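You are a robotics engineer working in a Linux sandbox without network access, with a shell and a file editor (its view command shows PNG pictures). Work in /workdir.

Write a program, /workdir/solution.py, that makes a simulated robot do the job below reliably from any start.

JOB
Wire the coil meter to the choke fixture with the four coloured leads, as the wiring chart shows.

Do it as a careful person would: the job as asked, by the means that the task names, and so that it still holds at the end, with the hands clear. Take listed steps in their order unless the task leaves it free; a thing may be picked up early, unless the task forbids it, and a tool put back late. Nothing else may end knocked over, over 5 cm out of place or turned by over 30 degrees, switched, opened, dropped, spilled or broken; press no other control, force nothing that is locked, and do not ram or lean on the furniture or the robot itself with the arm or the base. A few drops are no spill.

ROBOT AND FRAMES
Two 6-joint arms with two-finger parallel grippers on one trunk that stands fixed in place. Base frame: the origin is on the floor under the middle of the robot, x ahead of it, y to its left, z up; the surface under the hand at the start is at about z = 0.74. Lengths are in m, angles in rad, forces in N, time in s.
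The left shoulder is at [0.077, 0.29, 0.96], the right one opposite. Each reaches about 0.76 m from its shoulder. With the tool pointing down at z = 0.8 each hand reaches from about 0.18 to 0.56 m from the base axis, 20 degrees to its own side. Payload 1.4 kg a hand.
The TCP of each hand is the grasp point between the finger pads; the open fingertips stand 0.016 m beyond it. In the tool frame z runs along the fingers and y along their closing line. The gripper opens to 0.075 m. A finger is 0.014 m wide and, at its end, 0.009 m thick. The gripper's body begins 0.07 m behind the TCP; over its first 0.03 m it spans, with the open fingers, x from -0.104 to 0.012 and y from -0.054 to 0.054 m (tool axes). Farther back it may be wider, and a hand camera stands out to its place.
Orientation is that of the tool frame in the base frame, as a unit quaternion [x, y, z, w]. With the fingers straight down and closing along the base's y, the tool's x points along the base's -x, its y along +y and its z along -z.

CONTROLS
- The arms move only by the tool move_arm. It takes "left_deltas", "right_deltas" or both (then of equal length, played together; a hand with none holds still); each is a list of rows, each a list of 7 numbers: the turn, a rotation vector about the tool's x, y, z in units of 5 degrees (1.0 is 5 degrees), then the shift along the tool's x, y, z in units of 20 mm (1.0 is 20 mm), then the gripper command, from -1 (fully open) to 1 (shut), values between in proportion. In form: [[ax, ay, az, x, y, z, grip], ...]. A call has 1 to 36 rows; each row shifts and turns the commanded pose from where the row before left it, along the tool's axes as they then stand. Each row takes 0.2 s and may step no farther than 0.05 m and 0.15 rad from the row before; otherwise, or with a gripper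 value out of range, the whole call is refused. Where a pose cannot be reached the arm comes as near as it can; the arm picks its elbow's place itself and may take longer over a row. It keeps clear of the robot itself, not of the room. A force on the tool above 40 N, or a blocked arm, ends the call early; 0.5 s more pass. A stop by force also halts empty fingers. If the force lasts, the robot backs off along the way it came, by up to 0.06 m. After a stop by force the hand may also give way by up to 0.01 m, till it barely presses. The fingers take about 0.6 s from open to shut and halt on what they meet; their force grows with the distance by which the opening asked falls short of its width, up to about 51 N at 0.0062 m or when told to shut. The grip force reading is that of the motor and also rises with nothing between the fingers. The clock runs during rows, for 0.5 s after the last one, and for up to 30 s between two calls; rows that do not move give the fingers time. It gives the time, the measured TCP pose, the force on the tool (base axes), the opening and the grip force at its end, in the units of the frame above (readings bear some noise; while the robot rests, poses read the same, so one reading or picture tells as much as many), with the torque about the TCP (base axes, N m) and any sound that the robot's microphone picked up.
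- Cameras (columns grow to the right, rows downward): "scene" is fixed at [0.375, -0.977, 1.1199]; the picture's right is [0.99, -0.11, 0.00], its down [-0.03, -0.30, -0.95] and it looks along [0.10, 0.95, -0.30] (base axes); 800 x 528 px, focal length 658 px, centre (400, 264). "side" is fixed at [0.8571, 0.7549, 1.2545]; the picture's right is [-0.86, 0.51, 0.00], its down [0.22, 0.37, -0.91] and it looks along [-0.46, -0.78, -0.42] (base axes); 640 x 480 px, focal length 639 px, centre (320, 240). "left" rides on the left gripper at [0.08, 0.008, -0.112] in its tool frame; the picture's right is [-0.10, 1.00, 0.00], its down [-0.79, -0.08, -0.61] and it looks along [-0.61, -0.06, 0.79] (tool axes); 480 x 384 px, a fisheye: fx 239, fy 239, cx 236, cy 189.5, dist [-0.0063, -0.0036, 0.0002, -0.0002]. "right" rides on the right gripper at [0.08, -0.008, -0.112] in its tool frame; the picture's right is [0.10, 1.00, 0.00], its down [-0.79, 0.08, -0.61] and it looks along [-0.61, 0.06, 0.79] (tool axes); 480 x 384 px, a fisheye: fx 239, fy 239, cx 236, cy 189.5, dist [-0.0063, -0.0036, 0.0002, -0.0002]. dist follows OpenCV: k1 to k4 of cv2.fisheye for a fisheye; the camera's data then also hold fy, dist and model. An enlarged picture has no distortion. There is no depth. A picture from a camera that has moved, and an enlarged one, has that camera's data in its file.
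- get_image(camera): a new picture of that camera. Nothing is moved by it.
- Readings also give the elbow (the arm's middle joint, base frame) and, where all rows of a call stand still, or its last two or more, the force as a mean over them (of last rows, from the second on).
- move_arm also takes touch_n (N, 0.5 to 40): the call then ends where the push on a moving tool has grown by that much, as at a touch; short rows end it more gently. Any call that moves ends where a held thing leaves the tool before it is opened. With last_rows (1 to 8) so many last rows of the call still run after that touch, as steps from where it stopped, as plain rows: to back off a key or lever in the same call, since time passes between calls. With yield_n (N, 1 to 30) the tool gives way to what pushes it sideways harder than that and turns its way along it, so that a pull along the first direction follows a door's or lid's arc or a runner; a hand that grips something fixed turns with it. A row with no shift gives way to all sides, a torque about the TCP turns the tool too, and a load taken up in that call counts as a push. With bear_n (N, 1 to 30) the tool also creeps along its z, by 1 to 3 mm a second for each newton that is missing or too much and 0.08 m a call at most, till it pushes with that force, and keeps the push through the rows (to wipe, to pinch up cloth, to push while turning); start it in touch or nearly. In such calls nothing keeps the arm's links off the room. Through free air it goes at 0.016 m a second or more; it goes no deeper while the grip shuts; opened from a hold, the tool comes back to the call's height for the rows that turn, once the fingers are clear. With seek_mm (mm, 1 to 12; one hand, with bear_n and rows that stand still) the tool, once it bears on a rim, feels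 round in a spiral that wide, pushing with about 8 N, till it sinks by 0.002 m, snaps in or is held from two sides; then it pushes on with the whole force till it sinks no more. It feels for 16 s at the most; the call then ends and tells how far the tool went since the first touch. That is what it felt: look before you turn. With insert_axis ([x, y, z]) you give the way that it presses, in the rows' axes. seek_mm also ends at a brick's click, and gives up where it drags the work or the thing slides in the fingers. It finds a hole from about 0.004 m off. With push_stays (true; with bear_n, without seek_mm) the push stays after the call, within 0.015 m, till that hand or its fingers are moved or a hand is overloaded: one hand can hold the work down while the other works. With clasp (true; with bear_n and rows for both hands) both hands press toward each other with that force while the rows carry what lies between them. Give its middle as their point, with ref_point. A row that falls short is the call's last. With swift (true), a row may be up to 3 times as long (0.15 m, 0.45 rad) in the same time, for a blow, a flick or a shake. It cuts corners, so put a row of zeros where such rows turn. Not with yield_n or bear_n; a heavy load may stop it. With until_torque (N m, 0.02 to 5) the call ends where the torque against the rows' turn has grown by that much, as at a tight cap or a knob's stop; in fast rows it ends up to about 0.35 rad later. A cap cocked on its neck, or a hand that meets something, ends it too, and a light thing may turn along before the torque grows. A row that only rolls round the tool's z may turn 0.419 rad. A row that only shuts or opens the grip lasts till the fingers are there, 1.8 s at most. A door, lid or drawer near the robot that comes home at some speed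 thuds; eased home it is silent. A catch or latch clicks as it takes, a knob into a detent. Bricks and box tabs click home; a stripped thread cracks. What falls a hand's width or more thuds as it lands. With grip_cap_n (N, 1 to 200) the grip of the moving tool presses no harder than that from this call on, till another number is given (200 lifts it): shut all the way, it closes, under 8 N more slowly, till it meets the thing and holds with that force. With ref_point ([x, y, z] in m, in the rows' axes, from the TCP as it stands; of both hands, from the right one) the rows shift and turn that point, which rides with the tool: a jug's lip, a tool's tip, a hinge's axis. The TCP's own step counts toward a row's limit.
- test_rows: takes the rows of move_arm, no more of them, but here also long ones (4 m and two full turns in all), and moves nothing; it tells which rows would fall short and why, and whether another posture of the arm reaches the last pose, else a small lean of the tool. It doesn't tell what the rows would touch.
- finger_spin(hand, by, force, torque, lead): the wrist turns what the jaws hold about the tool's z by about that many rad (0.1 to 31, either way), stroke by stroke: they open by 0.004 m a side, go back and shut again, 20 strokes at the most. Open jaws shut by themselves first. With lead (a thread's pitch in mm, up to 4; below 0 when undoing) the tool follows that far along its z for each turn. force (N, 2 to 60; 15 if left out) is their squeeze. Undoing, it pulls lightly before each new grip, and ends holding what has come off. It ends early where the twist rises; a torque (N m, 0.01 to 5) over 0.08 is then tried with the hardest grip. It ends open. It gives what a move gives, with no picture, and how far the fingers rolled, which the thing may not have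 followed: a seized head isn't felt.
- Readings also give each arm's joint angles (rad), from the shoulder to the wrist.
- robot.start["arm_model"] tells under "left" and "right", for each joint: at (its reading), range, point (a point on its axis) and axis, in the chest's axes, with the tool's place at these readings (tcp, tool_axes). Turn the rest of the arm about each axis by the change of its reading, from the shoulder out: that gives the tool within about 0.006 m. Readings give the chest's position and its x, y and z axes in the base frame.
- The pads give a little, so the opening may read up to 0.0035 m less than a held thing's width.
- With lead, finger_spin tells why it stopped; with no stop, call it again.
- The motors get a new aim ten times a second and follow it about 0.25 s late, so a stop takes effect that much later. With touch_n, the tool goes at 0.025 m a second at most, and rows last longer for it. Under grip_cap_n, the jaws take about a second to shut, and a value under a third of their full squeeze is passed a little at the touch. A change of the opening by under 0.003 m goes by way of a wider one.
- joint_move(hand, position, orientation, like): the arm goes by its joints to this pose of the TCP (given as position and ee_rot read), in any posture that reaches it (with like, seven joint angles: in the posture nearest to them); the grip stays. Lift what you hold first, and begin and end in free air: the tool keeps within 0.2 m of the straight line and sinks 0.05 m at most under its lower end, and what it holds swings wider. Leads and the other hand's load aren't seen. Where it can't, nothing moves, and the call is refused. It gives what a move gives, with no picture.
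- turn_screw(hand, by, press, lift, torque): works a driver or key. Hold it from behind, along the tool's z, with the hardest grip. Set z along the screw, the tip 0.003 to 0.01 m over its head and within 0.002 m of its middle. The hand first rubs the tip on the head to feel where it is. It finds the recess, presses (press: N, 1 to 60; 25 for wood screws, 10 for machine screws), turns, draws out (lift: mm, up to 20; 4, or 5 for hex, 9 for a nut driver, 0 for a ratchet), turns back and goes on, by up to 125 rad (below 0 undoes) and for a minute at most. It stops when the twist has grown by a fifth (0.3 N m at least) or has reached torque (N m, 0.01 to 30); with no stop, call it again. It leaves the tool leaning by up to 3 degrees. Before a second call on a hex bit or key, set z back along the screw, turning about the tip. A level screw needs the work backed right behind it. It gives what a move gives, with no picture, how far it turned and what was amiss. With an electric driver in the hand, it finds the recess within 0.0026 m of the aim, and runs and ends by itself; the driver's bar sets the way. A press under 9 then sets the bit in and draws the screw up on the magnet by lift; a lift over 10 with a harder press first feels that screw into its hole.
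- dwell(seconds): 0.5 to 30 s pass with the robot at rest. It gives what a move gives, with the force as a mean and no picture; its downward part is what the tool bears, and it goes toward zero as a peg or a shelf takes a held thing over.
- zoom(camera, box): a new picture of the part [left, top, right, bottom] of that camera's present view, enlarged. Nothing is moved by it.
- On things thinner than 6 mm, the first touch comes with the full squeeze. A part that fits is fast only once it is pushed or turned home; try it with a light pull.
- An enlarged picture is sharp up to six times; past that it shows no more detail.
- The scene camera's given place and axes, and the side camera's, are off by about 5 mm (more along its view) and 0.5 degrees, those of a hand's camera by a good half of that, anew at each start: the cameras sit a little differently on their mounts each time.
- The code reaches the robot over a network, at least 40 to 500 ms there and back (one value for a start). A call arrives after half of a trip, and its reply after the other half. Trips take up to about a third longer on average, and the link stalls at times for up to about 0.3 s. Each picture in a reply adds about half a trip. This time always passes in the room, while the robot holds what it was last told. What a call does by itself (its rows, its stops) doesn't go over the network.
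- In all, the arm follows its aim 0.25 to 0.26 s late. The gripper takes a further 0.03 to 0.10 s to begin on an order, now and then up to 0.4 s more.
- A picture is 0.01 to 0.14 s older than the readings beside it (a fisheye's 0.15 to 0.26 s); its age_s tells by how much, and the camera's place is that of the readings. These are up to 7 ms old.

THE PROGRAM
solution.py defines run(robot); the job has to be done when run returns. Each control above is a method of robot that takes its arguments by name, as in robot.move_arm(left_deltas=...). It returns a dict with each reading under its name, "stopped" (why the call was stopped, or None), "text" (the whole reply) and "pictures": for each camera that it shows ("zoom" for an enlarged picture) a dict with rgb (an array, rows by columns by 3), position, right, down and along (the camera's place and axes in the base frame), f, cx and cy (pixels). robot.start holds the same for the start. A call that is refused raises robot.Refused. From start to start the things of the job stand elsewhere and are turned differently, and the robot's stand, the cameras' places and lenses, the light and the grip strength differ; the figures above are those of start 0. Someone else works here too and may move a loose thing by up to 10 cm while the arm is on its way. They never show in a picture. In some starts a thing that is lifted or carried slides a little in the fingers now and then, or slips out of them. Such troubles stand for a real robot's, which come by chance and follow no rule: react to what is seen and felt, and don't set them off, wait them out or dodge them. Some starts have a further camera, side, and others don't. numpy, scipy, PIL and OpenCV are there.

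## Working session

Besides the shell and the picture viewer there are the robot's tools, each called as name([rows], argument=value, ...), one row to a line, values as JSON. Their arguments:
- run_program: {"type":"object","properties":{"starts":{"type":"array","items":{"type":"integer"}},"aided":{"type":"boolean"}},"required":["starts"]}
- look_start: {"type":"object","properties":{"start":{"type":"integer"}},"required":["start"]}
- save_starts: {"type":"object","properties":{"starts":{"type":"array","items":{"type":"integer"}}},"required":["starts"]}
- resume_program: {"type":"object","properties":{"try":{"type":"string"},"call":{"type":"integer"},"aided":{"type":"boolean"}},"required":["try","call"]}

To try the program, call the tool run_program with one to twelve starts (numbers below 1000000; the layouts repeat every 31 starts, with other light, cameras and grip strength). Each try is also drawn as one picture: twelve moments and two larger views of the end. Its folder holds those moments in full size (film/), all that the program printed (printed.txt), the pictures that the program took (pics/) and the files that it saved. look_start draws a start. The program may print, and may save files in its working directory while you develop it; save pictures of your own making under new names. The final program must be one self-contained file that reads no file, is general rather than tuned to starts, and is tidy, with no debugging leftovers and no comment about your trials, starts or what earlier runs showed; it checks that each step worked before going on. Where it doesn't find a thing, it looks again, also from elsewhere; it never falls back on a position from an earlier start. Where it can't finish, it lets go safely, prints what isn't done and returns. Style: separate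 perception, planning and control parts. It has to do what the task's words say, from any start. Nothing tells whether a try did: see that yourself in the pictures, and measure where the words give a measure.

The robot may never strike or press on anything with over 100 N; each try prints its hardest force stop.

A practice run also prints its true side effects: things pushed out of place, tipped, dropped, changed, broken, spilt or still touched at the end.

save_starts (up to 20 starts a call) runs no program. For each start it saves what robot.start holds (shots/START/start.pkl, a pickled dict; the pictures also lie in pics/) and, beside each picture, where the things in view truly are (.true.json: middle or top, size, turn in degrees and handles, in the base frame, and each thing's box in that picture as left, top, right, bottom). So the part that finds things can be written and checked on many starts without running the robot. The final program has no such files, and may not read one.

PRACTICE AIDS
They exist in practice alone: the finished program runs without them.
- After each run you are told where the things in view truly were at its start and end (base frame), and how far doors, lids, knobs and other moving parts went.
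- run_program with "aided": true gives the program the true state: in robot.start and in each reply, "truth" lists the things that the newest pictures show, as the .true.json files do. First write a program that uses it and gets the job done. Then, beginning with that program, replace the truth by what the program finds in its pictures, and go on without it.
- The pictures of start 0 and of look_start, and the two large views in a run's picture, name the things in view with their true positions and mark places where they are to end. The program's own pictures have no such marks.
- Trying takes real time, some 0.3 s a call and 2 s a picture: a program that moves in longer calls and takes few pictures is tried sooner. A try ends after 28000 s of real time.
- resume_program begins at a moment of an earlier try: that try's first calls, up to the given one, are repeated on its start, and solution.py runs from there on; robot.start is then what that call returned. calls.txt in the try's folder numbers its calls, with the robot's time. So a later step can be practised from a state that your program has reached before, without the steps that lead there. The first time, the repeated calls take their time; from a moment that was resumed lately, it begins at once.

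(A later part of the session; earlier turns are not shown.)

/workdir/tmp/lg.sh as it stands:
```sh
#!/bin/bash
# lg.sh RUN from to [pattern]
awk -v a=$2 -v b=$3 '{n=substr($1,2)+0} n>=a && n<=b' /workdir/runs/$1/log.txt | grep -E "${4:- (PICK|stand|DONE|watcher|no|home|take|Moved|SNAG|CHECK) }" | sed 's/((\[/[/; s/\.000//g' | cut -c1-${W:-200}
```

```bash
cd /workdir; cat src/p80_job.py
```

```text
# ======================================================================
# Control: the job
# ======================================================================

class Job:
    """The steps of the job."""

    PATIENCE = 3600

    def __init__(self, cell):
        self.cell = cell
        self.failed, self.used, self.misses = [], [], 0
        self.middle = np.mean([cell.estimate.box(kind).p[1] for kind in KINDS])
        self.homes = {colour: np.mean([track.pose.p[1] for track in cell.lying[colour]] or [self.middle])
                      for colour in COLOURS}
        self.order = sorted(COLOURS, key=self.rank)

    def rank(self, colour):
        """Free leads go from the outside in, and leave room for caught ones, whose side goes first."""
        aside = self.homes[colour] - self.middle
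        side_waits = not any(aside * (self.homes[other] - self.middle) > 0 for other in self.cell.caught)
        return (side_waits, 1, abs(aside)) if colour in self.cell.caught else (side_waits, 0, -abs(aside))

    def boxes_for(self, colour):
        """The boxes, the one nearer to where a lead first lay first."""
        return sorted(KINDS, key=lambda kind: abs(self.cell.estimate.box(kind).p[1] - self.homes[colour]))

    def hands_for(self, colour):
        """The hands, the one on the side where a lead first lay first."""
        return sorted(self.cell.hands, key=lambda hand: hand.sign * (self.middle - self.homes[colour]))

    def undone(self):
        return [(colour, kind) for colour in self.order for kind in self.boxes_for(colour)
                if self.cell.standing.get((colour, kind), 1) > SEATED_GAP]

    def errand(self, colour, kind):
        cell = self.cell
        return Errand(cell.socket(colour, kind), cell.mate(colour, kind), cell.cables[colour], self.used, cell.bench)

    def untried(self, picks):
        """The first of some picks that has not failed before; or None."""
        return next((pick for pick in picks if not any(
            (pick.arm, pick.grip) == (old.arm, old.grip)
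            and np.linalg.norm(pick.track.pose.p - old.track.pose.p) < 0.012 for old in self.failed)), None)

    def take(self, colour, picks):
        """Grip a plug by the first untried one of some picks: that pick, and its handling if it worked."""
        pick = self.untried(picks)
        if pick is None:
            return None, None
        note("PICK", colour, pick.arm.side, pick.track.pose.p, heading(pick.track.pose.R[:, 2]) * 57.3, round(pick.grip.tilt * 57.3), "rev" * pick.grip.reversed, "regrip" * pick.regrip, pick.spot and (pick.spot.p, heading(pick.spot.R[:, 2]) * 57.3), truth(colour))  # DEV
        handling = Handling(self.cell, pick.arm, colour)
        if handling.take_cable(pick.track.pose, pick.grip) if pick.length else handling.take(pick.track, pick.grip):
            self.misses = 0
            return pick, handling
        self.failed.append(pick)
        self.misses += 1
        return pick, None

    def draw_out(self, colour, kind, tracks):
        """Lift a lead clear of what holds it, and lay it out in the open; False if there is no way to try."""
        cell, errand, anchor = self.cell, self.errand(colour, kind), self.cell.caught.get(colour)
        note("DRAW", colour, anchor)  # DEV
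        if anchor is not None:
            tracks = sorted(tracks, key=lambda track: abs(levelled(track.pose).local(anchor)[1]))
        pick, handling = self.take(colour, hoisting_picks(self.hands_for(colour), cell.room(colour), errand, tracks))
        if handling:
            anchor = on_bench(pick.track.pose.p) if anchor is None else anchor
            if handling.hoist(anchor, errand.mate, pick.spot, pick.grip):
                cell.caught.pop(colour, None)
            elif pick.arm.snagged:
                self.failed.append(pick)
        return pick is not None

    def unplug(self, colour, kind):
        """Pull a lead's one plugged end out again, and lay the lead out in the open."""
        cell = self.cell
        note("UNPLUG", colour, kind.name, truth(colour))  # DEV
        for hand in self.hands_for(colour):
            plugging = Plugging(cell, hand, colour, kind)
            spot = side_spot(hand, cell.room(colour), self.errand(colour, kind), PLUGGING_GRIP)
            if spot and plugging.come_to():
                if plugging.pull_out():
                    anchor = cell.caught.pop(colour, on_bench(hand.pose.p))
                    Handling(cell, hand, colour).hoist(anchor, None, spot, PLUGGING_GRIP)
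                return

    def drag(self, colour, kind, _):
        """Bring a plug into the open by its cable; False if there is no way to try."""
        cell = self.cell
        for track in cell.lying[colour]:
            place = track.pose.apply([0, 0, -0.06])
            hand = next((h for h in cell.hands_near(place) if cell.go_to_see(h, place, 0.3)), None)
            if hand:
                cell.notice_leads(hand.look())
            note("DRAG", colour, track.pose.p, [(h.p, w) for h, w in cable_holds(cell.cables[colour], track.pose.p)])  # DEV
            pick, handling = self.take(colour, dragging_picks(
                cell.hands_near(place), cell.room(colour), self.errand(colour, kind),
                cable_holds(cell.cables[colour], track.pose.p)))
            if handling:
                cell.forget(colour, track)
                handling.drag(pick.spot, pick.grip, pick.length)
            if pick:
                return True
        return False

    def spread(self, colour, _, tracks):
        """Push a plug and its close neighbour apart; False if there is no way to try."""
        note("SPREAD", colour)  # DEV
        pick, handling = self.take(colour, spreading_picks(self.cell.hands, self.cell.room(colour), tracks))
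        if handling:
            handling.spread()
            handling.let_go()
        return pick is not None

    def plug_in(self, handling, kind):
        """Plug in the held plug, or else lay it down in a new way."""
        cell, hand, colour = self.cell, handling.hand, handling.colour
        plugging, origin = Plugging(cell, hand, colour, kind), levelled(hand.pose @ handling.held)
        self.used.append(origin)
        if not (plugging.aim_for(handling.held) and cell.carry(hand, plugging.tool_over(0.035))):
            handling.let_go()
        elif plugging.stand():
            hand.set_opening(PASSING_OPENING)
            plugging.press_home()
        else:
            hand.glide(hand.pose.shifted(0.03 * UP))
            room, grip = cell.room(colour), Grip(PLUGGING_GRIP.tilt + np.clip(slant(plugging.held), 0, 1))
            spots = laying_spots(room, self.errand(colour, kind), origin)
            handling.set_down(next((spot for spot in spots if can_take(hand, room, spot, grip, 0.008)), origin), grip)
            handling.let_go()
            cell.locate_box(kind, [hand])

    def bring(self, colour, kind, tracks):
        """Take a loose plug to its socket on a box, or a step towards that; False if there is no way to try."""
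        cell = self.cell
        pick, handling = self.take(colour, possible_picks(cell.hands, cell.room(colour), cell.estimate.box(kind),
                                                          self.errand(colour, kind), tracks))
        if handling:
            pick.arm.snagged = False
            self.used += [pick.spot] if pick.spot else []
            if pick.spot and not (handling.set_down(pick.spot, pick.grip) and pick.regrip):
                handling.let_go()
            else:
                if pick.regrip:
                    handling.regrip(pick.grip)
                self.plug_in(handling, kind)
            if pick.arm.snagged:
                culprit = cell.estimate.box(cell.box_near(pick.track.pose.p))
                cell.caught[colour] = nearest_foot(culprit, pick.track.pose.apply([0, 0, -0.1]))
        return pick is not None

    def connect(self, colour, kind):
        """Bring a loose end of a lead into its socket on a box; False if that did not come about.

        The first end goes in only once the second lies where it can be taken afterwards.
        """
        cell = self.cell
        self.failed, self.used, self.misses = [], [], 0
        for count in range(8):
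            if (colour, kind) in cell.standing:
                break
            if max(hand.reply["clock"] for hand in cell.hands) > self.PATIENCE:
                raise CannotFinish("an hour has not been enough")
            tracks = cell.locate_plugs(colour)
            freeing = [self.spread, self.drag] if count % 2 else [self.drag, self.spread]
            steps = [*freeing, self.bring] if self.misses == 2 else [self.bring, *freeing]
            open_ends = sum(in_the_open(cell.hands, cell.room(colour), track) for track in tracks)
            note("END", colour, kind.name, len(tracks), open_ends)  # DEV
            if colour in cell.caught or (count < 3 and cell.loose_count(colour) == 2 > open_ends):
                steps.insert(0, self.draw_out)
            if not any(step(colour, kind, tracks) for step in steps):
                break
        note("NOPICK", colour, kind.name, truth(colour)) if (colour, kind) not in self.cell.standing else 0  # DEV
        return (colour, kind) in cell.standing

    def wire(self, colour):
        """Bring both ends of a lead into their sockets; where that fails, lay it out and begin again."""
        cell, kinds = self.cell, self.boxes_for(colour)
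        for count in range(3):
            plugged = [kind for kind in kinds if (colour, kind) in cell.standing]
            if count and plugged:
                self.unplug(colour, plugged[0])
            elif count:
                self.draw_out(colour, kinds[0], cell.locate_plugs(colour))
            if all(self.connect(colour, kind) for kind in kinds):
                return

    def press_again(self, colour, kind):
        """Go back to a plug that stands in its socket but is not home."""
        for hand in self.cell.hands_near(self.cell.socket(colour, kind)):
            plugging = Plugging(self.cell, hand, colour, kind)
            if plugging.come_to():
                return plugging.press_home()

    def work(self):
        """Plug everything in and inspect it, and go over what is amiss again."""
        for _ in range(4):
            for colour, kind in self.undone():
                if (colour, kind) in self.cell.standing:
                    self.press_again(colour, kind)
            for colour in self.order:
                self.wire(colour)
            self.cell.put_back()
            for kind in KINDS:
                self.cell.inspect(kind)
            if not self.undone():
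                return


def run(robot):
    robot = Recorder(robot)  # DEV
    cell, job = Cell(robot), None
    try:
        cell.survey()
        resumed(cell, robot)  # DEV
        job = Job(cell)
        dev_job(job)  # DEV
        job.work()
    except (CannotFinish, robot.Refused) as trouble:
        print("Stopped early:", trouble)
    for hand in cell.hands:
        if hand.opening == 0:
            hand.set_opening(PASSING_OPENING)
        if hand in cell.unparked:
            cell.park(hand)
    if job is None:
        print("Not done: no lead is plugged in.")
    for colour, kind in job.undone() if job else ():
        print(f"Not done: the {colour} lead is not home in socket "
              f"{kind.sockets[cell.wiring[colour][kind]]} of the {kind.name}.")
    print("cpu", int(time.process_time()))  # DEV
```

```bash
cd /workdir; ls runs/036_start125/ runs/036_start125/film | head -40; ls runs/036_start125/pics | wc -l; ls runs/036_start125/pics | sed -n '1,400p' | tr '\n' ' ' | head -c 6000
```

```text
runs/036_start125/:
calls.txt
film
film.png
log.txt
pics
printed.txt
solution.py
views.pkl

runs/036_start125/film:
00_0s.png
01_53s.png
02_103s.png
03_169s.png
04_271s.png
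05_427s.png
06_653s.png
07_806s.png
08_996s.png
09_1232s.png
10_1515s.png
11_1770s.png
632
000_left.json 000_left.png 000_right.json 000_right.png 000_scene.json 000_scene.png 000_side.json 000_side.png 001_zoom.json 001_zoom.png 002_left.json 002_left.png 003_zoom.json 003_zoom.png 004_zoom.json 004_zoom.png 005_right.json 005_right.png 006_zoom.json 006_zoom.png 011_zoom.json 011_zoom.png 013_zoom.json 013_zoom.png 016_left.json 016_left.png 018_left.json 018_left.png 022_zoom.json 022_zoom.png 025_zoom.json 025_zoom.png 027_right.json 027_right.png 030_right.json 030_right.png 034_left.json 034_left.png 035_zoom.json 035_zoom.png 037_zoom.json 037_zoom.png 040_zoom.json 040_zoom.png 043_zoom.json 043_zoom.png 056_zoom.json 056_zoom.png 057_zoom.json 057_zoom.png 059_zoom.json 059_zoom.png 060_zoom.json 060_zoom.png 063_zoom.json 063_zoom.png 064_zoom.json 064_zoom.png 066_zoom.json 066_zoom.png 067_zoom.json 067_zoom.png 074_zoom.json 074_zoom.png 076_zoom.json 076_zoom.png 079_zoom.json 079_zoom.png 080_zoom.json 080_zoom.png 084_zoom.json 084_zoom.png 089_zoom.json 089_zoom.png 094_left.json 094_left.png 095_zoom.json 095_zoom.png 098_zoom.json 098_zoom.png 1000_zoom.json 1000_zoom.png 1002_zoom.json 1002_zoom.png 100_zoom.json 100_zoom.png 1014_zoom.json 1014_zoom.png 1015_zoom.json 1015_zoom.png 1017_zoom.json 1017_zoom.png 1018_zoom.json 1018_zoom.png 1020_zoom.json 1020_zoom.png 1021_zoom.json 1021_zoom.png 1023_zoom.json 1023_zoom.png 1024_zoom.json 1024_zoom.png 1026_zoom.json 1026_zoom.png 1027_zoom.json 1027_zoom.png 1029_zoom.json 1029_zoom.png 102_zoom.json 102_zoom.png 1030_zoom.json 1030_zoom.png 1032_zoom.json 1032_zoom.png 1033_zoom.json 1033_zoom.png 1035_zoom.json 1035_zoom.png 1036_zoom.json 1036_zoom.png 1038_zoom.json 1038_zoom.png 1039_zoom.json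 1039_zoom.png 1041_zoom.json 1041_zoom.png 1042_zoom.json 1042_zoom.png 1044_zoom.json 1044_zoom.png 1045_zoom.json 1045_zoom.png 1047_zoom.json 1047_zoom.png 1048_zoom.json 1048_zoom.png 1050_zoom.json 1050_zoom.png 1051_zoom.json 1051_zoom.png 1053_zoom.json 1053_zoom.png 1054_zoom.json 1054_zoom.png 1056_zoom.json 1056_zoom.png 1057_zoom.json 1057_zoom.png 1059_zoom.json 1059_zoom.png 1060_zoom.json 1060_zoom.png 1062_zoom.json 1062_zoom.png 1063_zoom.json 1063_zoom.png 1065_zoom.json 1065_zoom.png 1066_zoom.json 1066_zoom.png 1084_zoom.json 1084_zoom.png 1086_right.json 1086_right.png 1087_zoom.json 1087_zoom.png 1088_zoom.json 1088_zoom.png 1091_right.json 1091_right.png 1092_zoom.json 1092_zoom.png 1094_zoom.json 1094_zoom.png 1096_zoom.json 1096_zoom.png 1098_zoom.json 1098_zoom.png 1101_zoom.json 1101_zoom.png 1142_right.json 1142_right.png 1151_zoom.json 1151_zoom.png 1154_right.json 1154_right.png 1155_zoom.json 1155_zoom.png 1158_zoom.json 1158_zoom.png 1160_zoom.json 1160_zoom.png 1162_zoom.json 1162_zoom.png 118_zoom.json 118_zoom.png 119_zoom.json 119_zoom.png 121_zoom.json 121_zoom.png 122_zoom.json 122_zoom.png 124_zoom.json 124_zoom.png 125_zoom.json 125_zoom.png 128_zoom.json 128_zoom.png 129_zoom.json 129_zoom.png 131_zoom.json 131_zoom.png 132_zoom.json 132_zoom.png 136_zoom.json 136_zoom.png 138_zoom.json 138_zoom.png 143_zoom.json 143_zoom.png 148_left.json 148_left.png 149_zoom.json 149_zoom.png 151_zoom.json 151_zoom.png 153_zoom.json 153_zoom.png 155_zoom.json 155_zoom.png 159_zoom.json 159_zoom.png 203_left.json 203_left.png 212_zoom.json 212_zoom.png 214_left.json 214_left.png 215_zoom.json 215_zoom.png 216_zoom.json 216_zoom.png 218_zoom.json 218_zoom.png 220_zoom.json 220_zoom.png 222_zoom.json 222_zoom.png 235_zoom.json 235_zoom.png 236_zoom.json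 236_zoom.png 239_zoom.json 239_zoom.png 240_zoom.json 240_zoom.png 242_zoom.json 242_zoom.png 243_zoom.json 243_zoom.png 245_zoom.json 245_zoom.png 246_zoom.json 246_zoom.png 248_zoom.json 248_zoom.png 249_zoom.json 249_zoom.png 253_zoom.json 253_zoom.png 255_zoom.json 255_zoom.png 259_zoom.json 259_zoom.png 264_left.json 264_left.png 265_zoom.json 265_zoom.png 267_zoom.json 267_zoom.png 269_zoom.json 269_zoom.png 271_zoom.json 271_zoom.png 285_zoom.json 285_zoom.png 286_zoom.json 286_zoom.png 288_zoom.json 288_zoom.png 289_zoom.json 289_zoom.png 291_zoom.json 291_zoom.png 292_zoom.json 292_zoom.png 299_zoom.json 299_zoom.png 300_zoom.json 300_zoom.png 302_zoom.json 302_zoom.png 303_zoom.json 303_zoom.png 306_zoom.json 306_zoom.png 308_zoom.json 308_zoom.png 313_zoom.json 313_zoom.png 317_right.json 317_right.png 318_zoom.json 318_zoom.png 320_zoom.json 320_zoom.png 322_zoom.json 322_zoom.png 324_zoom.json 324_zoom.png 335_zoom.json 335_zoom.png 336_zoom.json 336_zoom.png 338_zoom.json 338_zoom.png 339_zoom.json 339_zoom.png 341_zoom.json 341_zoom.png 342_zoom.json 342_zoom.png 345_zoom.json 345_zoom.png 346_zoom.json 346_zoom.png 348_zoom.json 348_zoom.png 349_zoom.json 349_zoom.png 351_zoom.json 351_zoom.png 352_zoom.json 352_zoom.png 355_zoom.json 355_zoom.png 359_zoom.json 359_zoom.png 364_right.json 364_right.png 365_zoom.json 365_zoom.png 367_zoom.json 367_zoom.png 369_zoom.json 369_zoom.png 371_zoom.json 371_zoom.png 385_zoom.json 385_zoom.png 386_zoom.json 386_zoom.png 388_zoom.json 388_zoom.png 389_zoom.json 389_zoom.png 391_zoom.json 391_zoom.png 392_zoom.json 392_zoom.png 394_zoom.json 394_zoom.png 395_zoom.json 395_zoom.png 397_zoom.json 397_zoom.png 398_zoom.json 398_zoom.png 401_zoom.json 401_zoom.png 404_zoom.json 404_zoom.png 406_zoom.json 406_zoom.png 408_zoom.json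 408_zoom.png 412_zoom.json 412_zoom.png 417_right.json 417_right.png 418_zoom.json 418_zoom.png 422_zoom.json 422_zoom.png 424_zoom.json 424_zoom.png 427_zoom.json 427_zoom.png 442_right.json 442_right.png 
```

```bash
cd /workdir; cat src/p75_handling.py
```

```text
# ======================================================================
# Control: taking and laying down
# ======================================================================

class Handling:
    """One hand's work with the loose plugs of one lead."""

    def __init__(self, cell, hand, colour):
        self.cell, self.hand, self.colour = cell, hand, colour
        self.held = None

    def take(self, track, grip):
        """Grip a lying plug; False if that failed."""
        cell, hand = self.cell, self.hand
        cell.forget(self.colour, track)
        room, more = cell.room(self.colour), 2 * abs(grip.aside)
        plug = taking_pose(hand, room, track, grip, 0.001) or levelled(track.pose)
        hand.opening = more + next((
            opening for opening in (0.03, 0.024)
            if opening + more <= hand.WIDE
            and room.clearance(grip_pose(plug, grip), opening + more, room.lying + room.boxes) > 0.003), 0.019)
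        cell.travel(hand, grip_pose(plug, grip, 0.04))
        return self.close_on(widened(track, [0.001, 0.005, 0.005], [0.12, 0.05]), grip)

    def close_on(self, track, grip):
        """Set the open fingers down round a plug, guided by the camera, and shut them."""
        hand, room, resting = self.hand, self.cell.room(self.colour), False
        for step in range(7):
            view = hand.look(track.pose.p, 0.075)
            seen = sight_plug(view, self.colour, track, hand.fingers)
            plug = seen and taking_pose(hand, room, seen, grip, -0.002, 0.5)
            if plug is None:
                break
            track, pose, goal = seen, hand.pose, grip_pose(plug, grip)
            while not (step or grip.aside) and hand.opening > 0.02 and leads_beside(view, plug, hand.opening):
                hand.opening -= 0.0055
            play = hand.opening / 2 - PLUG_RADIUS - abs(grip.aside)
            above, aside, along = np.abs(plug.local(pose.p) - plug.local(goal.p))
            askew = pose.gap(goal)[1]
            note("take", resting, along * 1e3, aside * 1e3, above * 1e3, askew * 57.3, plug.p, angle_between(plug.R[:, 2], track.pose.R[:, 2]) * 57.3, truth(self.colour))  # DEV
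            astride = resting and aside < play + 0.001
            if astride and aside < 0.003 and along < 0.003 + 0.001 * step and askew < 0.3:
                opening = hand.opening
                hand.ease(0)
                if hand.holds_plug and (grip.aside or hand.width < 2.1 * PLUG_RADIUS):
                    self.held = squared(pose.inverse() @ levelled(track.pose))
                    return True
                hand.set_opening(max(opening, PASSING_OPENING))
                break
            if astride:
                hand.glide(goal.shifted(0.003 * UP))
            if astride or (not resting and aside < 0.7 * play and askew < 0.1 and above < 0.025):
                resting = hand.touch_down(goal)
                rise = hand.pose.p[2] - goal.p[2]
                if rise > 0.008:
                    break
                track, resting = track._replace(pose=track.pose.shifted(resting * rise * UP)), True
            else:
                resting = False
                if not hand.glide(goal.shifted(0.016 * UP)):
                    break
            track = widened(track, [0.0003, 0.002, 0.003], [0.08, 0.05])
        self.cell.remember(self.colour, [track])
        hand.glide(hand.pose.shifted(0.03 * UP))
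        return False

    def take_cable(self, hold, grip):
        """Grip the cable where it lies on the bench; False if that failed."""
        hand = self.hand
        hand.opening = 0.018
        self.cell.travel(hand, grip_pose(hold, grip, 0.04))
        for _ in range(2):
            hold = cable_at(hand.look(hold.p, 0.09), self.colour, hold)
            if hold is None or not hand.glide(grip_pose(hold, grip, 0.016)):
                return False
        hand.touch_down(grip_pose(hold, grip))
        hand.ease(0)
        note("CABLE", hold.p, hand.pose.p, hand.width * 1e3)  # DEV
        if hand.width < 0.0007:
            self.let_go()
        return hand.opening == 0

    def drag(self, place, grip, length):
        """Lift the held cable until its plug hangs, and lay it down backwards so that the plug trails."""
        tool = grip_pose(place, grip, 0.004)
        self.cell.carry(self.hand, tool.shifted(length * (UP + 0.6 * place.R[:, 2])), tool, height=length + 0.03)
        self.let_go(length)

    def lay_out(self, anchor, mate, landing, spot, grip, held_back=None):
        """Raise the held lead and let it down again, with its plug over a spot; False if that failed."""
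        hand = self.hand
        onward = run_in(hand, self.cell.room(), grip_pose(spot, grip), spot.R[:, 2])
        return hand.carry(hoisting_path(hand, hand.pose, anchor, mate, landing, onward), held_back, 0.06)

    def keep_on_bench(self, landing, spot, grip):
        """Look at a lead just laid out, and lay it out farther in while it hangs over an edge of the bench."""
        cell, hand = self.cell, self.hand
        for _ in range(2):
            hand.glide(lookout(hand, spot, grip))
            view = hand.look()
            cable = cable_points(view, self.colour)
            inward = way_in(cell.bench, cable[np.linalg.norm(cable - spot.p, axis=1) < 0.35])
            note("EDGE", self.colour, inward, landing, len(cell.plugs_in(view, self.colour)), truth(self.colour))  # DEV
            if not inward.any() or cell.plugs_in(view, self.colour):
                break
            landing = landing + inward
            if not self.lay_out(landing, None, landing, spot, grip):
                break
        hand.carry(hand.line(hand.pose, grip_pose(spot, grip, 0.008)))

    def hoist(self, anchor, mate, spot, grip):
        """Draw the held lead out from under or beside a box, and lay its plug on a spot.

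        The other hand holds the far side of the box down, and feels if the box comes along.
        """
        cell, hand = self.cell, self.hand
        helper, kind = hand.partner, cell.box_near(anchor)
        rest = cell.hold_down(helper, kind)
        cell.disturbed.setdefault(kind, cell.estimate.box(kind))

        def held_back():
            helper.read(hand.reply)
            note("HELPER", (helper.pose.p - rest) * 1e3, helper.force)  # DEV
            box_moved = np.linalg.norm(helper.pose.p - rest) > 0.025
            return hand.force @ unit(anchor - hand.pose.p) > (0.4 if box_moved else 1) * MOST_PULL

        landing = np.array([cell.bench.front + 0.1, spot.p[1] - 0.06 * hand.sign, BENCH])
        freed = self.lay_out(anchor, mate, landing, spot, grip, held_back)
        helper.glide(helper.pose.shifted(0.04 * UP))
        helper.opening = helper.WIDE
        if freed and mate is None:
            self.keep_on_bench(landing, spot, grip)
        if freed:
            hand.touch_down(grip_pose(spot, grip))
        self.let_go()
        cell.estimate.loosen()
        cell.locate_box(kind, [hand])
        return freed

    def spread(self):
        """Push apart two plugs that are held side by side on the bench."""
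        hand, down = self.hand, self.hand.pose
        hand.set_opening(hand.width + 0.007)
        hand.glide(down.shifted(0.02 * UP), pace=0.3)
        hand.set_opening(0)
        hand.touch_down(down.shifted(0.004 * UP))
        hand.set_opening(0.04)

    def set_down(self, spot, grip):
        """Bring the held plug down on a spot, still holding it; False if it did not get there."""
        cell, hand = self.cell, self.hand
        tool = grip_pose(spot, grip)
        if not hand.holds_plug or not cell.carry(hand, *run_in(hand, cell.room(), tool, spot.R[:, 2])):
            return False
        hand.touch_down(tool)
        return hand.holds_plug

    def let_go(self, length=0.0):
        """Open the fingers and lift them off; the plug should be this far from them towards the robot."""
        hand = self.hand
        place = on_bench(hand.pose.p) - [0.7 * length, 0, 0]
        self.cell.remember(self.colour, [expected(lying_plug(place, np.pi), [0.01] * 3, [1, 1])])
        hand.ease(max(hand.width, PASSING_OPENING))
        hand.glide(hand.pose.shifted(0.03 * UP))

    def regrip(self, grip):
        """Change to the square grip on a plug just set down, swivelling it against the bench."""
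        hand = self.hand
        plug = levelled(hand.pose @ held_pose(grip))
        hand.swivel([grip_pose(plug, Grip(tilt)) for tilt in np.linspace(grip.tilt, -0.08, 6)], plug.p, -3 * UP)
        self.held = held_pose(SQUARE_GRIP)
        note("REGRIP", hand.width * 1e3, hand.pose.p - grip_pose(plug, SQUARE_GRIP).p)  # DEV


# ======================================================================
# Control: plugging in
# ======================================================================

class Plugging:
    """One hand's work at one socket, with the other hand's camera watching from the side."""

    def __init__(self, cell, hand, colour, kind):
        self.cell, self.hand, self.colour, self.kind = cell, hand, colour, kind
        self.watcher = hand.partner
        self.azimuth = self.held = self.socket = self.watching_poses = None

    def aim_for(self, held):
        """Choose the direction from which to plug in with this grip; False if there is none."""
        cell = self.cell
        self.held, self.socket = held, cell.socket(self.colour, self.kind)
        self.azimuth = plugging_azimuth(self.hand, cell.room(self.colour, self.kind),
                                        cell.estimate.box(self.kind), self.socket, held)
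        return self.azimuth is not None

    def tool_over(self, height):
        return plugging_pose(self.socket, self.azimuth, self.held, height)

    def look(self, by_labels=False):
        """The hand's own close view of the socket, and the box in it (None if it is not there)."""
        cell, kind = self.cell, self.kind
        box = cell.estimate.box(kind)
        plate = cell.socket(self.colour, kind) + box.R @ [BOX_FRONT, 0, -kind.plate]
        view, box = cell.view_of_box(self.hand, kind, 0.42 * (plate + self.hand.pose.p) + 0.16 * box.p,
                                     0.15, by_labels)
        if box is not None:
            self.socket = cell.socket(self.colour, kind, box)
        return view, box

    def watch(self):
        """The watching hand's close view of the socket, placed in the box's frame; or None."""
        view, box = self.cell.view_of_box(self.watcher, self.kind, self.socket + 0.015 * UP, 0.17, False)
        return box and view.placed(box.inverse() @ view.pose)

    def move_watcher(self):
        pose = next(self.watching_poses, None)
        note("watcher", pose and pose.p)  # DEV
        return pose is not None and self.cell.cross(self.watcher, pose)

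    def measure_held(self, by_labels):
        """Find where the plug is in the hand, by both cameras; False if the socket is not seen.

        A plug that is held by the very fingertips need not be square between them.
        """
        hand, side_view = self.hand, self.watch()
        view, box = self.look(by_labels)
        if box is None:
            if by_labels or side_view is None:
                return False
            box, self.socket = self.cell.estimate.box(self.kind), self.cell.socket(self.colour, self.kind)
        fingers = Fingers(Pose(np.zeros(3)), hand.width)
        track = side_view and sight_plug(side_view.placed(hand.pose.inverse() @ box @ side_view.pose), self.colour,
                                         expected(self.held, [0.004, 0.0006, 0.004], [0.015, 0.25]), fingers, 0.5)
        if track is None and self.move_watcher():
            return self.measure_held(False)
        track = track or expected(self.held, [0.0003, 0.0006, 0.003], [0.015, 0.01])
        if held_pose(PLUGGING_GRIP).local(track.pose.p)[0] < -0.003:
            track = widened(track, [0, 0.001, 0], [0.06, 0])
        track = sight_plug(view.placed(hand.mount), self.colour, track, fingers, 0.45) or track
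        self.held = track.pose
        return True

    def straighten(self, tip):
        """Set the tip of a slanting plug into the socket, and swivel the plug upright about it."""
        hand, height = self.hand, tip[2] - self.socket[2]
        if height > -0.0015:
            hand.press(tip, [(height + 0.002, 0), (height + 0.003, 2.5)])
        self.held = straightened(self.held)
        hand.swivel([self.tool_over(-0.005)], self.socket, -3 * (UP + bearing(self.azimuth)))

    def push_in(self, tip):
        """Push the plug down to the socket's first stop, gently until its tip has found the hole."""
        height = tip[2] - self.socket[2]
        depth = height + PIN_LENGTH - FIRST_STOP
        stages = [(height + 0.002, 0), (height + 0.005, 1.5), (depth, 3.5), (depth + 0.002, STAND_FORCE)]
        self.hand.press(tip, [stage for stage in stages if stage[0] > 0], depth)

    def stand(self):
        """Bring the held plug into the socket until it stands there; False if that failed."""
        hand, room = self.hand, self.cell.room(self.colour, self.kind)
        self.watching_poses = itertools.islice(self.watcher.watching_poses(room, self.socket, self.azimuth), 0, 9, 3)
        self.move_watcher()
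        misses, pushed, tolerance, most_slant = 0, False, 0.001, 0.13
        for step in range(18):
            if not hand.holds_plug or not self.measure_held(step == 0):
                return False
            tip = tip_of(hand.pose @ self.held)
            height, miss = tip[2] - self.socket[2], np.linalg.norm((tip - self.socket)[:2])
            lean = angle_between((hand.pose @ straightened(self.held)).R[:, 2], -UP)
            entered = height < -0.003 or (height < -0.0015 and miss < 0.0015)
            note("stand", self.colour, self.kind.name, "tip", (tip - self.socket) @ rotation(self.azimuth * UP) * 1e3, "lean", (hand.pose @ self.held).R[:, 2] @ rotation(self.azimuth * UP)[:, :2] * 57.3, "held", held_pose(PLUGGING_GRIP).local(self.held.p) * 1e3, slant(self.held) * 57.3, truth(self.colour))  # DEV
            if height < -0.007:
                return True
            if pushed and not entered:
                misses, pushed = misses + 1, False
                hand.glide(hand.pose.shifted(0.005 * UP))
                if misses == 3:
                    return False
            elif entered or (height < 0.006 and miss < tolerance and lean < 0.06):
                pushed = slant(self.held) < (0.05 if pushed else most_slant)
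                if pushed:
                    self.push_in(tip)
                else:
                    self.straighten(tip)
                    most_slant += 0.03
            elif can_plug(hand, room, self.socket, self.azimuth, self.held) or self.aim_for(self.held):
                hand.settle(self.tool_over(0.012 if height > 0.025 else 0.003))
                tolerance = min(tolerance + 0.00015, 0.002)
            else:
                return False
        return False

    def come_to(self):
        """Bring the open hand before the plug that stands in the socket; False if it cannot get there."""
        if not self.aim_for(held_pose(PLUGGING_GRIP)):
            return False
        self.hand.opening = PASSING_OPENING
        self.cell.travel(self.hand, self.tool_over(0.01).shifted(-0.03 * bearing(self.azimuth)))
        return self.look(by_labels=True)[1] is not None

    def pull_out(self):
        """Grip the plug in the socket and draw it out; False if the hand does not get it."""
        hand = self.hand
        for _ in range(3):
            hand.glide(self.tool_over(FIRST_STOP - PIN_LENGTH))
            self.look()
            if hand.pose.gap(self.tool_over(FIRST_STOP - PIN_LENGTH))[0] < 0.002:
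                break
        hand.set_opening(0)
        level, out = hand.pose.p[2], False
        for force in UNPLUG_FORCE * np.array([1, 1.2, 1.4]):
            if hand.holds_plug and not out:
                hand.press(self.socket, [(-0.002, -0.5 * force), (-0.004, -force)], hand.pose.p[2] - level - 0.022)
                out = hand.pose.p[2] > level + 0.013
                note("PULL", force, (hand.pose.p[2] - level) * 1e3, hand.force, hand.width)  # DEV
        if not (out and hand.holds_plug):
            hand.ease(PASSING_OPENING)
            hand.glide(hand.pose.shifted(0.015 * UP - 0.035 * bearing(self.azimuth)))
            self.cell.inspect(self.kind)
            return False
        del self.cell.standing[self.colour, self.kind]
        hand.glide(hand.pose.shifted(0.03 * UP))
        return True

    def press_home(self):
        """Grip the standing plug steeply and press it until it snaps in."""
        hand, room = self.hand, self.cell.room(self.colour, self.kind)
        forces = iter((HOME_FORCE, 1.3 * HOME_FORCE, 1.6 * HOME_FORCE))
        gap, moves = FIRST_STOP, 0
        grip = homing_pose(hand, room, self.socket, self.azimuth)
        grip = grip and grip.shifted(-self.socket)
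        while grip and moves < 10:
            goal = grip.shifted(self.socket)
            miss, slack = goal.local(hand.pose.p), 0.0006 * max(moves - 2, 0)
            note("home", self.colour, self.kind.name, gap * 1e3, miss * 1e3, truth(self.colour))  # DEV
            if moves == 0 or abs(miss[1]) > 0.0015 + slack or np.linalg.norm(miss) > 0.004 + slack:
                hand.glide(goal)
                moves += 1
            else:
                force = next(forces, None)
                if force is None:
                    break
                hand.set_opening(0)
                if hand.holds_plug:
                    hand.press(self.socket, [(0.5 * gap, 0.5 * force), (gap, force)], gap)
                hand.set_opening(PASSING_OPENING)
            view, box = self.look()
            gap = box and standing_gap(view, self.colour, self.socket, hand.fingers)
            if gap is None or gap < SEATED_GAP:
                break
        hand.glide(hand.pose.shifted(0.015 * UP - 0.035 * bearing(self.azimuth)))
        note("DONE", self.colour, self.kind.name, gap and gap * 1e3, truth(self.colour))  # DEV
        self.cell.standing[self.colour, self.kind] = FIRST_STOP if gap is None else gap
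```

```bash
cd /workdir; cat tmp/m.py; W=200 tmp/lg.sh 036_start125 372 400 "" | cut -c1-200
```

```text
from lib import *
T=[]
a=sys.argv[1:]; sc=.8
if '.' in a[-1]: sc=float(a.pop())
for x in a:
    if ':' in x: name,x=x.split(':'); R=Run(name if '_' in name else name.replace('s','_start'))
    n=min((k for k in R.files if k>=int(x)),default=max(R.files)); im=R.img(n); cv2.putText(im,f'{name} {n}',(5,25),0,.8,(255,0,255),2); T.append(cv2.resize(im,None,fx=sc,fy=sc,interpolation=cv2.INTER_AREA))
mont(T,'/workdir/tmp/a.png',4 if sc>.7 else 6 if sc<.6 else 5)
#373 582s PICK red right [0.376 -0.314 0.746] -167.3 -32   None [0.385 -0.308 0.747] -76.0 90) ([0.395 -0.351 0.746] -82.0 90))
#376 588s take False 4.1 0.323 42.3 4.0 [0.373 -0.315 0.747] 12.1 [0.385 -0.308 0.747] -76.0 90) ([0.395 -0.351 0.746] -82.0 90))
#378 590s take False 2.5 0.112 13.2 3.7 [0.373 -0.315 0.747] 16.1 [0.385 -0.308 0.747] -76.0 90) ([0.395 -0.351 0.746] -82.0 90))
#381 593s take True 0.346 1.318 0.005 0.643 [0.373 -0.316 0.748] 12.1 [0.385 -0.307 0.747] -79.0 92) ([0.395 -0.351 0.747] -82.0 90))
#387 602s SNAG 24.6 [0.441 -0.171 0.947]
#398 616s PICK red right [0.388 -0.373 0.746] -133.2 24   ([0.335 -0.515 0.746] 180.0) [0.366 -0.309 0.748] -68.0 84) ([0.399 -0.368 0.747] -43.0 90))
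#400 620s take False 3.5 4.2 37.7 1.481 [0.387 -0.375 0.746] 0.415 [0.366 -0.309 0.748] -68.0 84) ([0.399 -0.368 0.747] -43.0 90))
```

View /workdir/runs/036_start125/film.png

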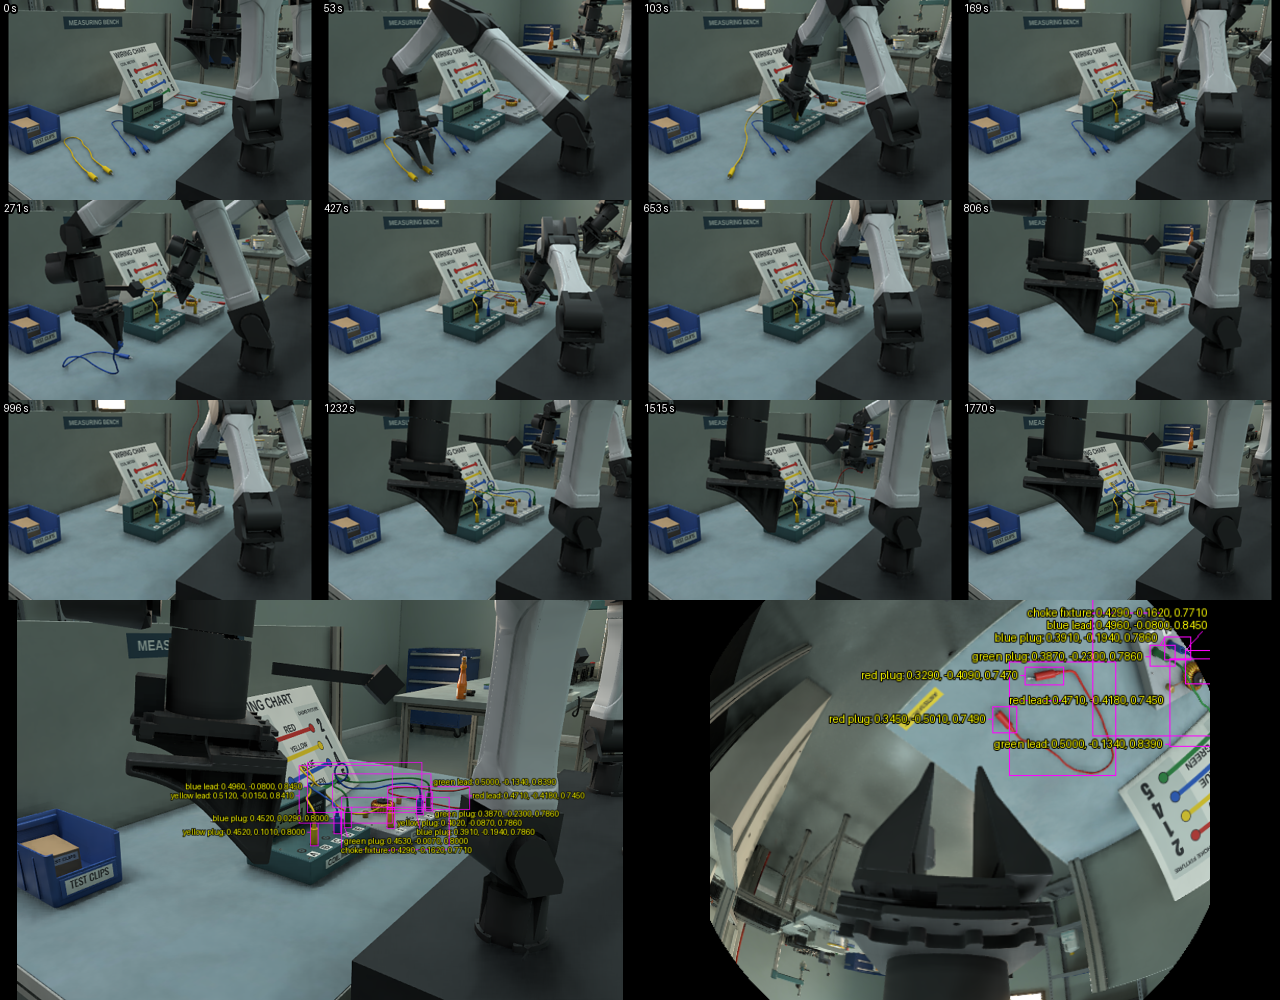

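```bash
cd /workdir; grep -nE "^#(38[1-9]|39[0-3]|58[0-6]|84[6-9]|85[0-2]) " runs/036_start125/log.txt | cut -c1-260; cat src/p60_hand.py
```

```text
704:#381 593s sight red 0.986 70 [-0.2 -0.9 0.7 -3.2 0.5 0.0] [0.139 0.013 -0.000 0.061 -0.375 0.000]
705:#381 593s take True 0.346 1.318 0.005 0.643 [0.373 -0.316 0.748] 12.1 (([0.385 -0.307 0.747] -79.0 92) ([0.395 -0.351 0.747] -82.0 90))
706:#382 594s play right 2 [0.378 -0.314 0.760] strain 2.0 F (1.300 0.200 0.100) w 0.011 
707:#383 596s play right 5 [0.414 -0.316 0.807] strain 2.4 F (0.600 -1.300 -1.200) w 0.011 
708:#384 597s play right 5 [0.462 -0.321 0.869] strain 7.4 F (-1.200 0.400 -0.500) w 0.011 
709:#385 599s play right 5 [0.491 -0.297 0.908] strain 13.2 F (3.4 0.700 0.100) w 0.011 
710:#386 601s play right 5 [0.477 -0.229 0.931] strain 16.9 F (1.500 -0.500 0.400) w 0.011 
711:#387 602s play right 5 [0.441 -0.171 0.947] strain 24.6 F (1.800 0.700 -0.200) w 0.011 
712:#387 602s SNAG 24.6 [0.441 -0.171 0.947]
713:#388 604s play right 6 [0.477 -0.228 0.933] strain 18.0 F (-1.900 0.500 -1.800) w 0.011 
714:#389 606s play right 6 [0.502 -0.318 0.898] strain 24.1 F (-5.9 0.700 -1.100) w 0.011 
715:#390 608s play right 6 [0.443 -0.320 0.840] strain 7.2 F (1.400 -1.200 -0.200) w 0.011 
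716:#391 609s play right 6 [0.376 -0.311 0.763] strain 4.6 F (-3.8 0.500 1.300) w 0.011 
717:#392 611s play right 2 [0.375 -0.310 0.764] strain 2.9 F (1.500 -1.000 -0.800) w 0.026 
718:#393 612s play right 4 [0.375 -0.311 0.794] strain 0.751 F (2.2 0.700 -1.500) w 0.026 
719:#393 612s go_to_see right [0.376 -0.311 0.740] [0.354 -0.310 0.874]
1088:#580 922s play right 5 [0.433 -0.429 0.883] strain 3.1 F (-0.100 0.600 0.500) w 0.011 
1089:#581 924s play right 6 [0.448 -0.376 0.911] strain 7.8 F (5.3 -0.200 0.400) w 0.011 
1090:#582 926s play right 6 [0.452 -0.308 0.918] strain 13.3 F (1.100 -0.400 -0.200) w 0.011 
1091:#583 928s play right 6 [0.447 -0.238 0.927] strain 20.4 F (1.700 0.700 -0.500) w 0.011 
1092:#584 930s play right 6 [0.429 -0.172 0.939] strain 28.0 F (1.200 0.800 1.200) w 0.011 
1093:#584 930s SNAG 28.0 [0.429 -0.172 0.939]
1094:#585 931s play right 6 [0.444 -0.227 0.931] strain 22.8 F (-1.500 0.200 -0.400) w 0.011 
1095:#586 933s play right 7 [0.453 -0.317 0.920] strain 14.3 F (-2.0 0.000 -0.300) w 0.011 
1646:#846 1352s play right 6 [0.394 -0.408 0.908] strain 4.0 F (1.700 -0.100 0.700) w 0.011 
1647:#847 1354s play right 6 [0.411 -0.339 0.914] strain 8.9 F (-2.4 -0.300 -1.300) w 0.011 
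1648:#848 1356s play right 6 [0.420 -0.265 0.919] strain 13.4 F (1.100 -0.100 0.700) w 0.011 
1649:#849 1357s play right 5 [0.417 -0.202 0.929] strain 20.0 F (2.2 0.100 0.000) w 0.011 
1650:#850 1359s play right 6 [0.400 -0.127 0.938] strain 25.7 F (1.600 1.100 -0.400) w 0.011 
1651:#850 1359s SNAG 25.7 [0.400 -0.127 0.938]
1652:#851 1361s play right 6 [0.414 -0.177 0.934] strain 22.5 F (-1.000 -0.300 -0.100) w 0.011 
1653:#852 1362s play right 6 [0.421 -0.263 0.920] strain 15.4 F (-0.400 0.200 -0.800) w 0.011 


# ======================================================================
# Control: one hand
# ======================================================================

class Hand(Arm):
    """An arm with its gripper and camera; it makes up for the sag and friction of its joints."""

    PLAY = 1e-3 * np.array([2, 3, 3, 4, 3, 3])
    WIDE, FREE_STRAIN, SNAG_STRAIN = 0.075, 0.015, 0.024

    def __init__(self, robot, side, estimate):
        start = robot.start
        chest = Pose(start["chest position"], nearest_rotation(np.transpose(start["chest axes"])))
        super().__init__(side, Chain(start["arm_model"][side], chest), estimate)
        self.robot = robot
        self.read(start)
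        estimate.add_arm(side, self.chain, self.reading)
        self.aim, self.sag, self.free_sag, self.sense = self.reading, *np.zeros((3, 6))
        self.opening, self.snagged, self.unsure, self.partner = self.WIDE, False, False, None
        self.lens = View(start["pictures"][side])
        self.mount = self.pose.inverse() @ self.lens.pose

    def read(self, reply):
        axes, self.reply = Rotation.from_quat(reply[self.side + "_ee_rot"]).as_matrix(), reply
        self.reading = self.chain.angles(Pose(reply[self.side + "_position"], axes))
        self.width = reply[self.side + "_grip_width"]
        self.force = np.array(reply[self.side + "_force"])

    @property
    def angles(self):
        return self.reading + self.offsets

    @property
    def pose(self):
        return self.chain.pose(self.angles)

    @property
    def holds_plug(self):
        return self.opening == 0 and self.width > 1.3 * PLUG_RADIUS

    @property
    def fingers(self):
        return Fingers(self.pose, self.width)

    @property
    def lag(self):
        """How far each joint falls short of its command, beyond its known sag and play."""
        return self.aim - self.reading - self.PLAY * self.sense - self.sag

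    @property
    def strain(self):
        """How far something holds the hand back from where it was sent."""
        return float(np.linalg.norm(self.chain.jacobian(self.angles, self.pose.p)[:3] @ self.lag))

    def look(self, point=None, span=None):
        """A picture from this hand, or an enlarged one of the span around a point."""
        self.lens.pose = self.pose @ self.mount
        if point is None:
            picture = self.robot.get_image(camera=self.side)["pictures"][self.side]
        else:
            picture = enlarged(self.robot, self.side, self.lens, self.lens.project(point),
                               span * self.lens.scale_at(point))
        view = View(picture)
        view.pose = self.lens.pose
        record(self, view)  # DEV
        return view

    def rows(self, aims, pace):
        """Rows that lead the commanded pose through these joint angles, easing in and out."""
        way = [self.aim]
        for aim in aims:
            way += list(np.linspace(way[-1], aim, 2 + int(np.abs(aim - way[-1]).max() / 0.1))[1:])
        poses = [self.chain.pose(q) for q in way]
        effort = np.cumsum([0] + [max(np.divide(a.gap(b), (0.04, 0.12))) / pace + 1e-6
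                                  for a, b in itertools.pairwise(poses)])
        steps = np.array([0.35])
        while steps.sum() < effort[-1]:
            ramp = 0.35 * np.arange(1, len(steps) + 2)
            steps = np.minimum(np.minimum(ramp, ramp[::-1]), 1)
        marks = np.cumsum(steps) / steps.sum() * effort[-1]
        stations = np.transpose([np.interp(marks, effort, joint) for joint in np.transpose(way)])
        poses = [poses[0]] + [self.chain.pose(q) for q in stations]
        return [self.row(a.inverse() @ b) for a, b in itertools.pairwise(poses)]

    def row(self, step=Pose(np.zeros(3))):
        return [*map(float, np.degrees(rotation_vector(step.R)) / 5), *map(float, step.p / 0.02),
                float(1 - 2 * self.opening / self.WIDE)]

    def play(self, rows, **options):
        """Play rows; False if they were cut short. A stop resets the commanded poses of both hands."""
        for first in range(0, len(rows), 36):
            reply = self.robot.move_arm(**{self.side + "_deltas": rows[first:first + 36]}, **options)
            self.read(reply)
            note("play", self.side, len(rows), self.pose.p, "strain", self.strain * 1e3, "F", reply[self.side + "_force"], "w", self.width, odd(reply))  # DEV
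            if reply["stopped"]:
                self.partner.lose_aim(reply)
            if reply["stopped"] or "out of reach" in reply["text"]:
                self.lose_aim(reply)
                return False
        return True

    def lose_aim(self, reply):
        self.read(reply)
        self.aim, self.sag, self.unsure = self.reading + self.free_sag, self.free_sag, True

    def aims(self, path):
        """What to command for a path of true joint angles."""
        aims = []
        for before, q in itertools.pairwise([self.angles, *path]):
            self.sense = np.where(np.abs(q - before) > 0.0012, np.sign(q - before), self.sense)
            aims.append(q - self.offsets + self.sag + self.PLAY * self.sense)
        return aims

    def send(self, *legs, pace=1.0):
        """Play lists of commanded joint angles, with a short rest after each."""
        rows = []
        for leg in legs:
            leg = np.clip(leg, self.chain.limits[:, 0] + 0.005, self.chain.limits[:, 1] - 0.005)
            rows += self.rows(leg, pace) + [self.row()]
            self.aim = leg[-1]
        return self.play(rows)

    def follow(self, path, pace=1.0, clear=False):
        """Move, and learn from it how far the joints sag here; clear says that the end is in free air.

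        After a stop it is not known what the arm was last told, so that is learnt instead.
        """
        arrived, free = self.send(self.aims(path), pace=pace), self.strain < self.FREE_STRAIN
        if arrived and (self.unsure or (clear and not free)):
            self.aim, self.unsure = self.aim - self.lag, not clear
        elif arrived and clear:
            self.sag = self.free_sag = self.sag + self.lag
        elif free:
            self.sag = self.sag + self.lag
        return arrived and free

    def stages(self, path, length):
        """A path cut into pieces over which the hand moves by about this length."""
        way = [q for a, b in itertools.pairwise([self.angles, *path])
               for q in np.linspace(a, b, 2 + int(np.abs(b - a).max() / 0.04))[1:]]
        places = np.array([self.pose.p] + [self.chain.pose(q).p for q in way])
        covered = np.cumsum(np.linalg.norm(np.diff(places, axis=0), axis=1))
        count = 1 + int(covered[-1] / length)
        ends = np.searchsorted(covered, covered[-1] * np.arange(1, count) / count)
        return [list(piece) for piece in np.split(np.array(way), ends) if len(piece)]

    def carry(self, path, held_back=None, stride=0.075):
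        """Follow a path with a lead in short stages; if it holds the hand back, go back again."""
        held_back = held_back or (lambda: self.strain > self.SNAG_STRAIN)
        done, stages, self.snagged = [self.angles], self.stages(path, stride), False
        gripped = self.width
        for stage in stages:
            arrived = self.send(self.aims(stage))
            note("TUG", self.strain * 1e3, self.pose.p, self.force, self.width * 1e3) if stride < 0.07 else 0  # DEV
            if self.width < 0.7 * gripped:
                return False
            done += stage
            landed = stage is stages[-1] and self.force[2] > 1
            if not arrived or (held_back() and not landed):
                self.snagged = arrived
                note("SNAG", self.strain * 1e3, self.pose.p)  # DEV
                self.go_back(done[-2::-1])
                return False
        if self.strain < self.FREE_STRAIN:
            self.sag = self.sag + self.lag
        return True

    def go_back(self, path):
        """Follow a path that the hand has just come, until it is down again."""
        stops = 0
        for stage in self.stages(path, 0.1):
            stops += not self.send(self.aims(stage))
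            if stops == 2 or self.force[2] > 6:
                break

    def glide(self, *goals, pace=0.6):
        """Move in straight lines through some poses."""
        return self.follow([q for a, b in itertools.pairwise([self.pose, *goals])
                            for q in self.line(a, b)], pace)

    def settle(self, goal):
        """Move to a pose just below, with each joint coming to rest from its usual side."""
        q = self.nearest(goal)
        sense = np.where(self.chain.jacobian(q, goal.p)[2] < 0.01, 1, -1)
        aims = self.aims([*self.line(self.pose, self.chain.pose(q - 0.008 * sense)), q])
        if self.send(aims[:-1], aims[-1:], pace=0.6) and self.strain < self.FREE_STRAIN:
            self.sag = self.sag + self.lag

    def touch_down(self, goal):
        """Lower the hand a little past a pose, and on until it rests lightly on something."""
        for depth in (0.002, 0.006, 0.01):
            self.send(self.aims(self.line(self.pose, goal.shifted(-depth * UP))), pace=0.3)
            if self.pose.p[2] > goal.p[2] - depth + 0.001 and self.force[2] > 1.5:
                return True
        return False

    def press(self, point, stages, rest=None):
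        """Push a point down in stages of (depth, force); ease off at the depth rest, if given."""
        poses = [self.pose.shifted(-depth * UP) for depth, _ in stages]
        path = [self.nearest(pose, 0) for pose in poses]
        pushing = [aim + loaded(self, q, point - depth * UP, -force * UP)
                   for aim, q, (depth, force) in zip(self.aims(path), path, stages)]
        eased = [] if rest is None else [self.aims([self.nearest(self.pose.shifted(-rest * UP), 0)])]
        return self.send(pushing, pushing[-1:], *eased, pace=0.25)

    def bear(self, poses, point, force):
        """Move through poses with a force on a point."""
        path = [self.nearest(pose, 0) for pose in poses]
        return self.send([aim + loaded(self, q, point, force) for aim, q in zip(self.aims(path), path)], pace=0.25)

    def shove(self, point, direction, length):
        """Push on a point, harder and harder, until the hand has gone this far; then come back."""
        start, gone, force = self.pose, 0.0, 0.25 * BOX_FRICTION
        while gone < length - 0.003 and force < BOX_FRICTION and np.linalg.norm(self.force) < 1.5 * BOX_FRICTION:
            if not self.bear([start.shifted(gone * direction)], point + gone * direction, force * direction):
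                break
            progress = max((self.pose.p - start.p) @ direction - gone, 0)
            gone, force = gone + progress, force + 0.18 * BOX_FRICTION * (progress < 0.003)
        self.glide(start)

    def swivel(self, poses, point, force):
        """Bear on a held thing with a light grip, so that it turns in the fingers."""
        self.play([self.row()], grip_cap_n=SWIVEL_SQUEEZE)
        self.bear(poses, point, force)
        self.play([self.row()], grip_cap_n=FULL_SQUEEZE)
        self.ease(0)

    def set_opening(self, opening):
        self.opening = opening
        self.play([self.row()])

    def ease(self, opening):
        """Stop bearing on what the hand rests on, and then move the fingers."""
        rows = self.rows([self.reading + self.sag], 1)
        self.aim, self.opening = self.reading + self.sag, opening
        if not self.play(rows + [self.row()]):
            self.set_opening(opening)


def enlarged(robot, camera, lens, middle, size):
    """The picture of a square of a camera's view, kept within that view."""
    size = int(np.clip(size, 80, min(lens.size) - 2))
    left, top = (int(v) for v in np.clip(middle - size / 2, 0, lens.size - size))
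    return robot.zoom(camera=camera, box=[left, top, left + size, top + size])["pictures"]["zoom"]
```

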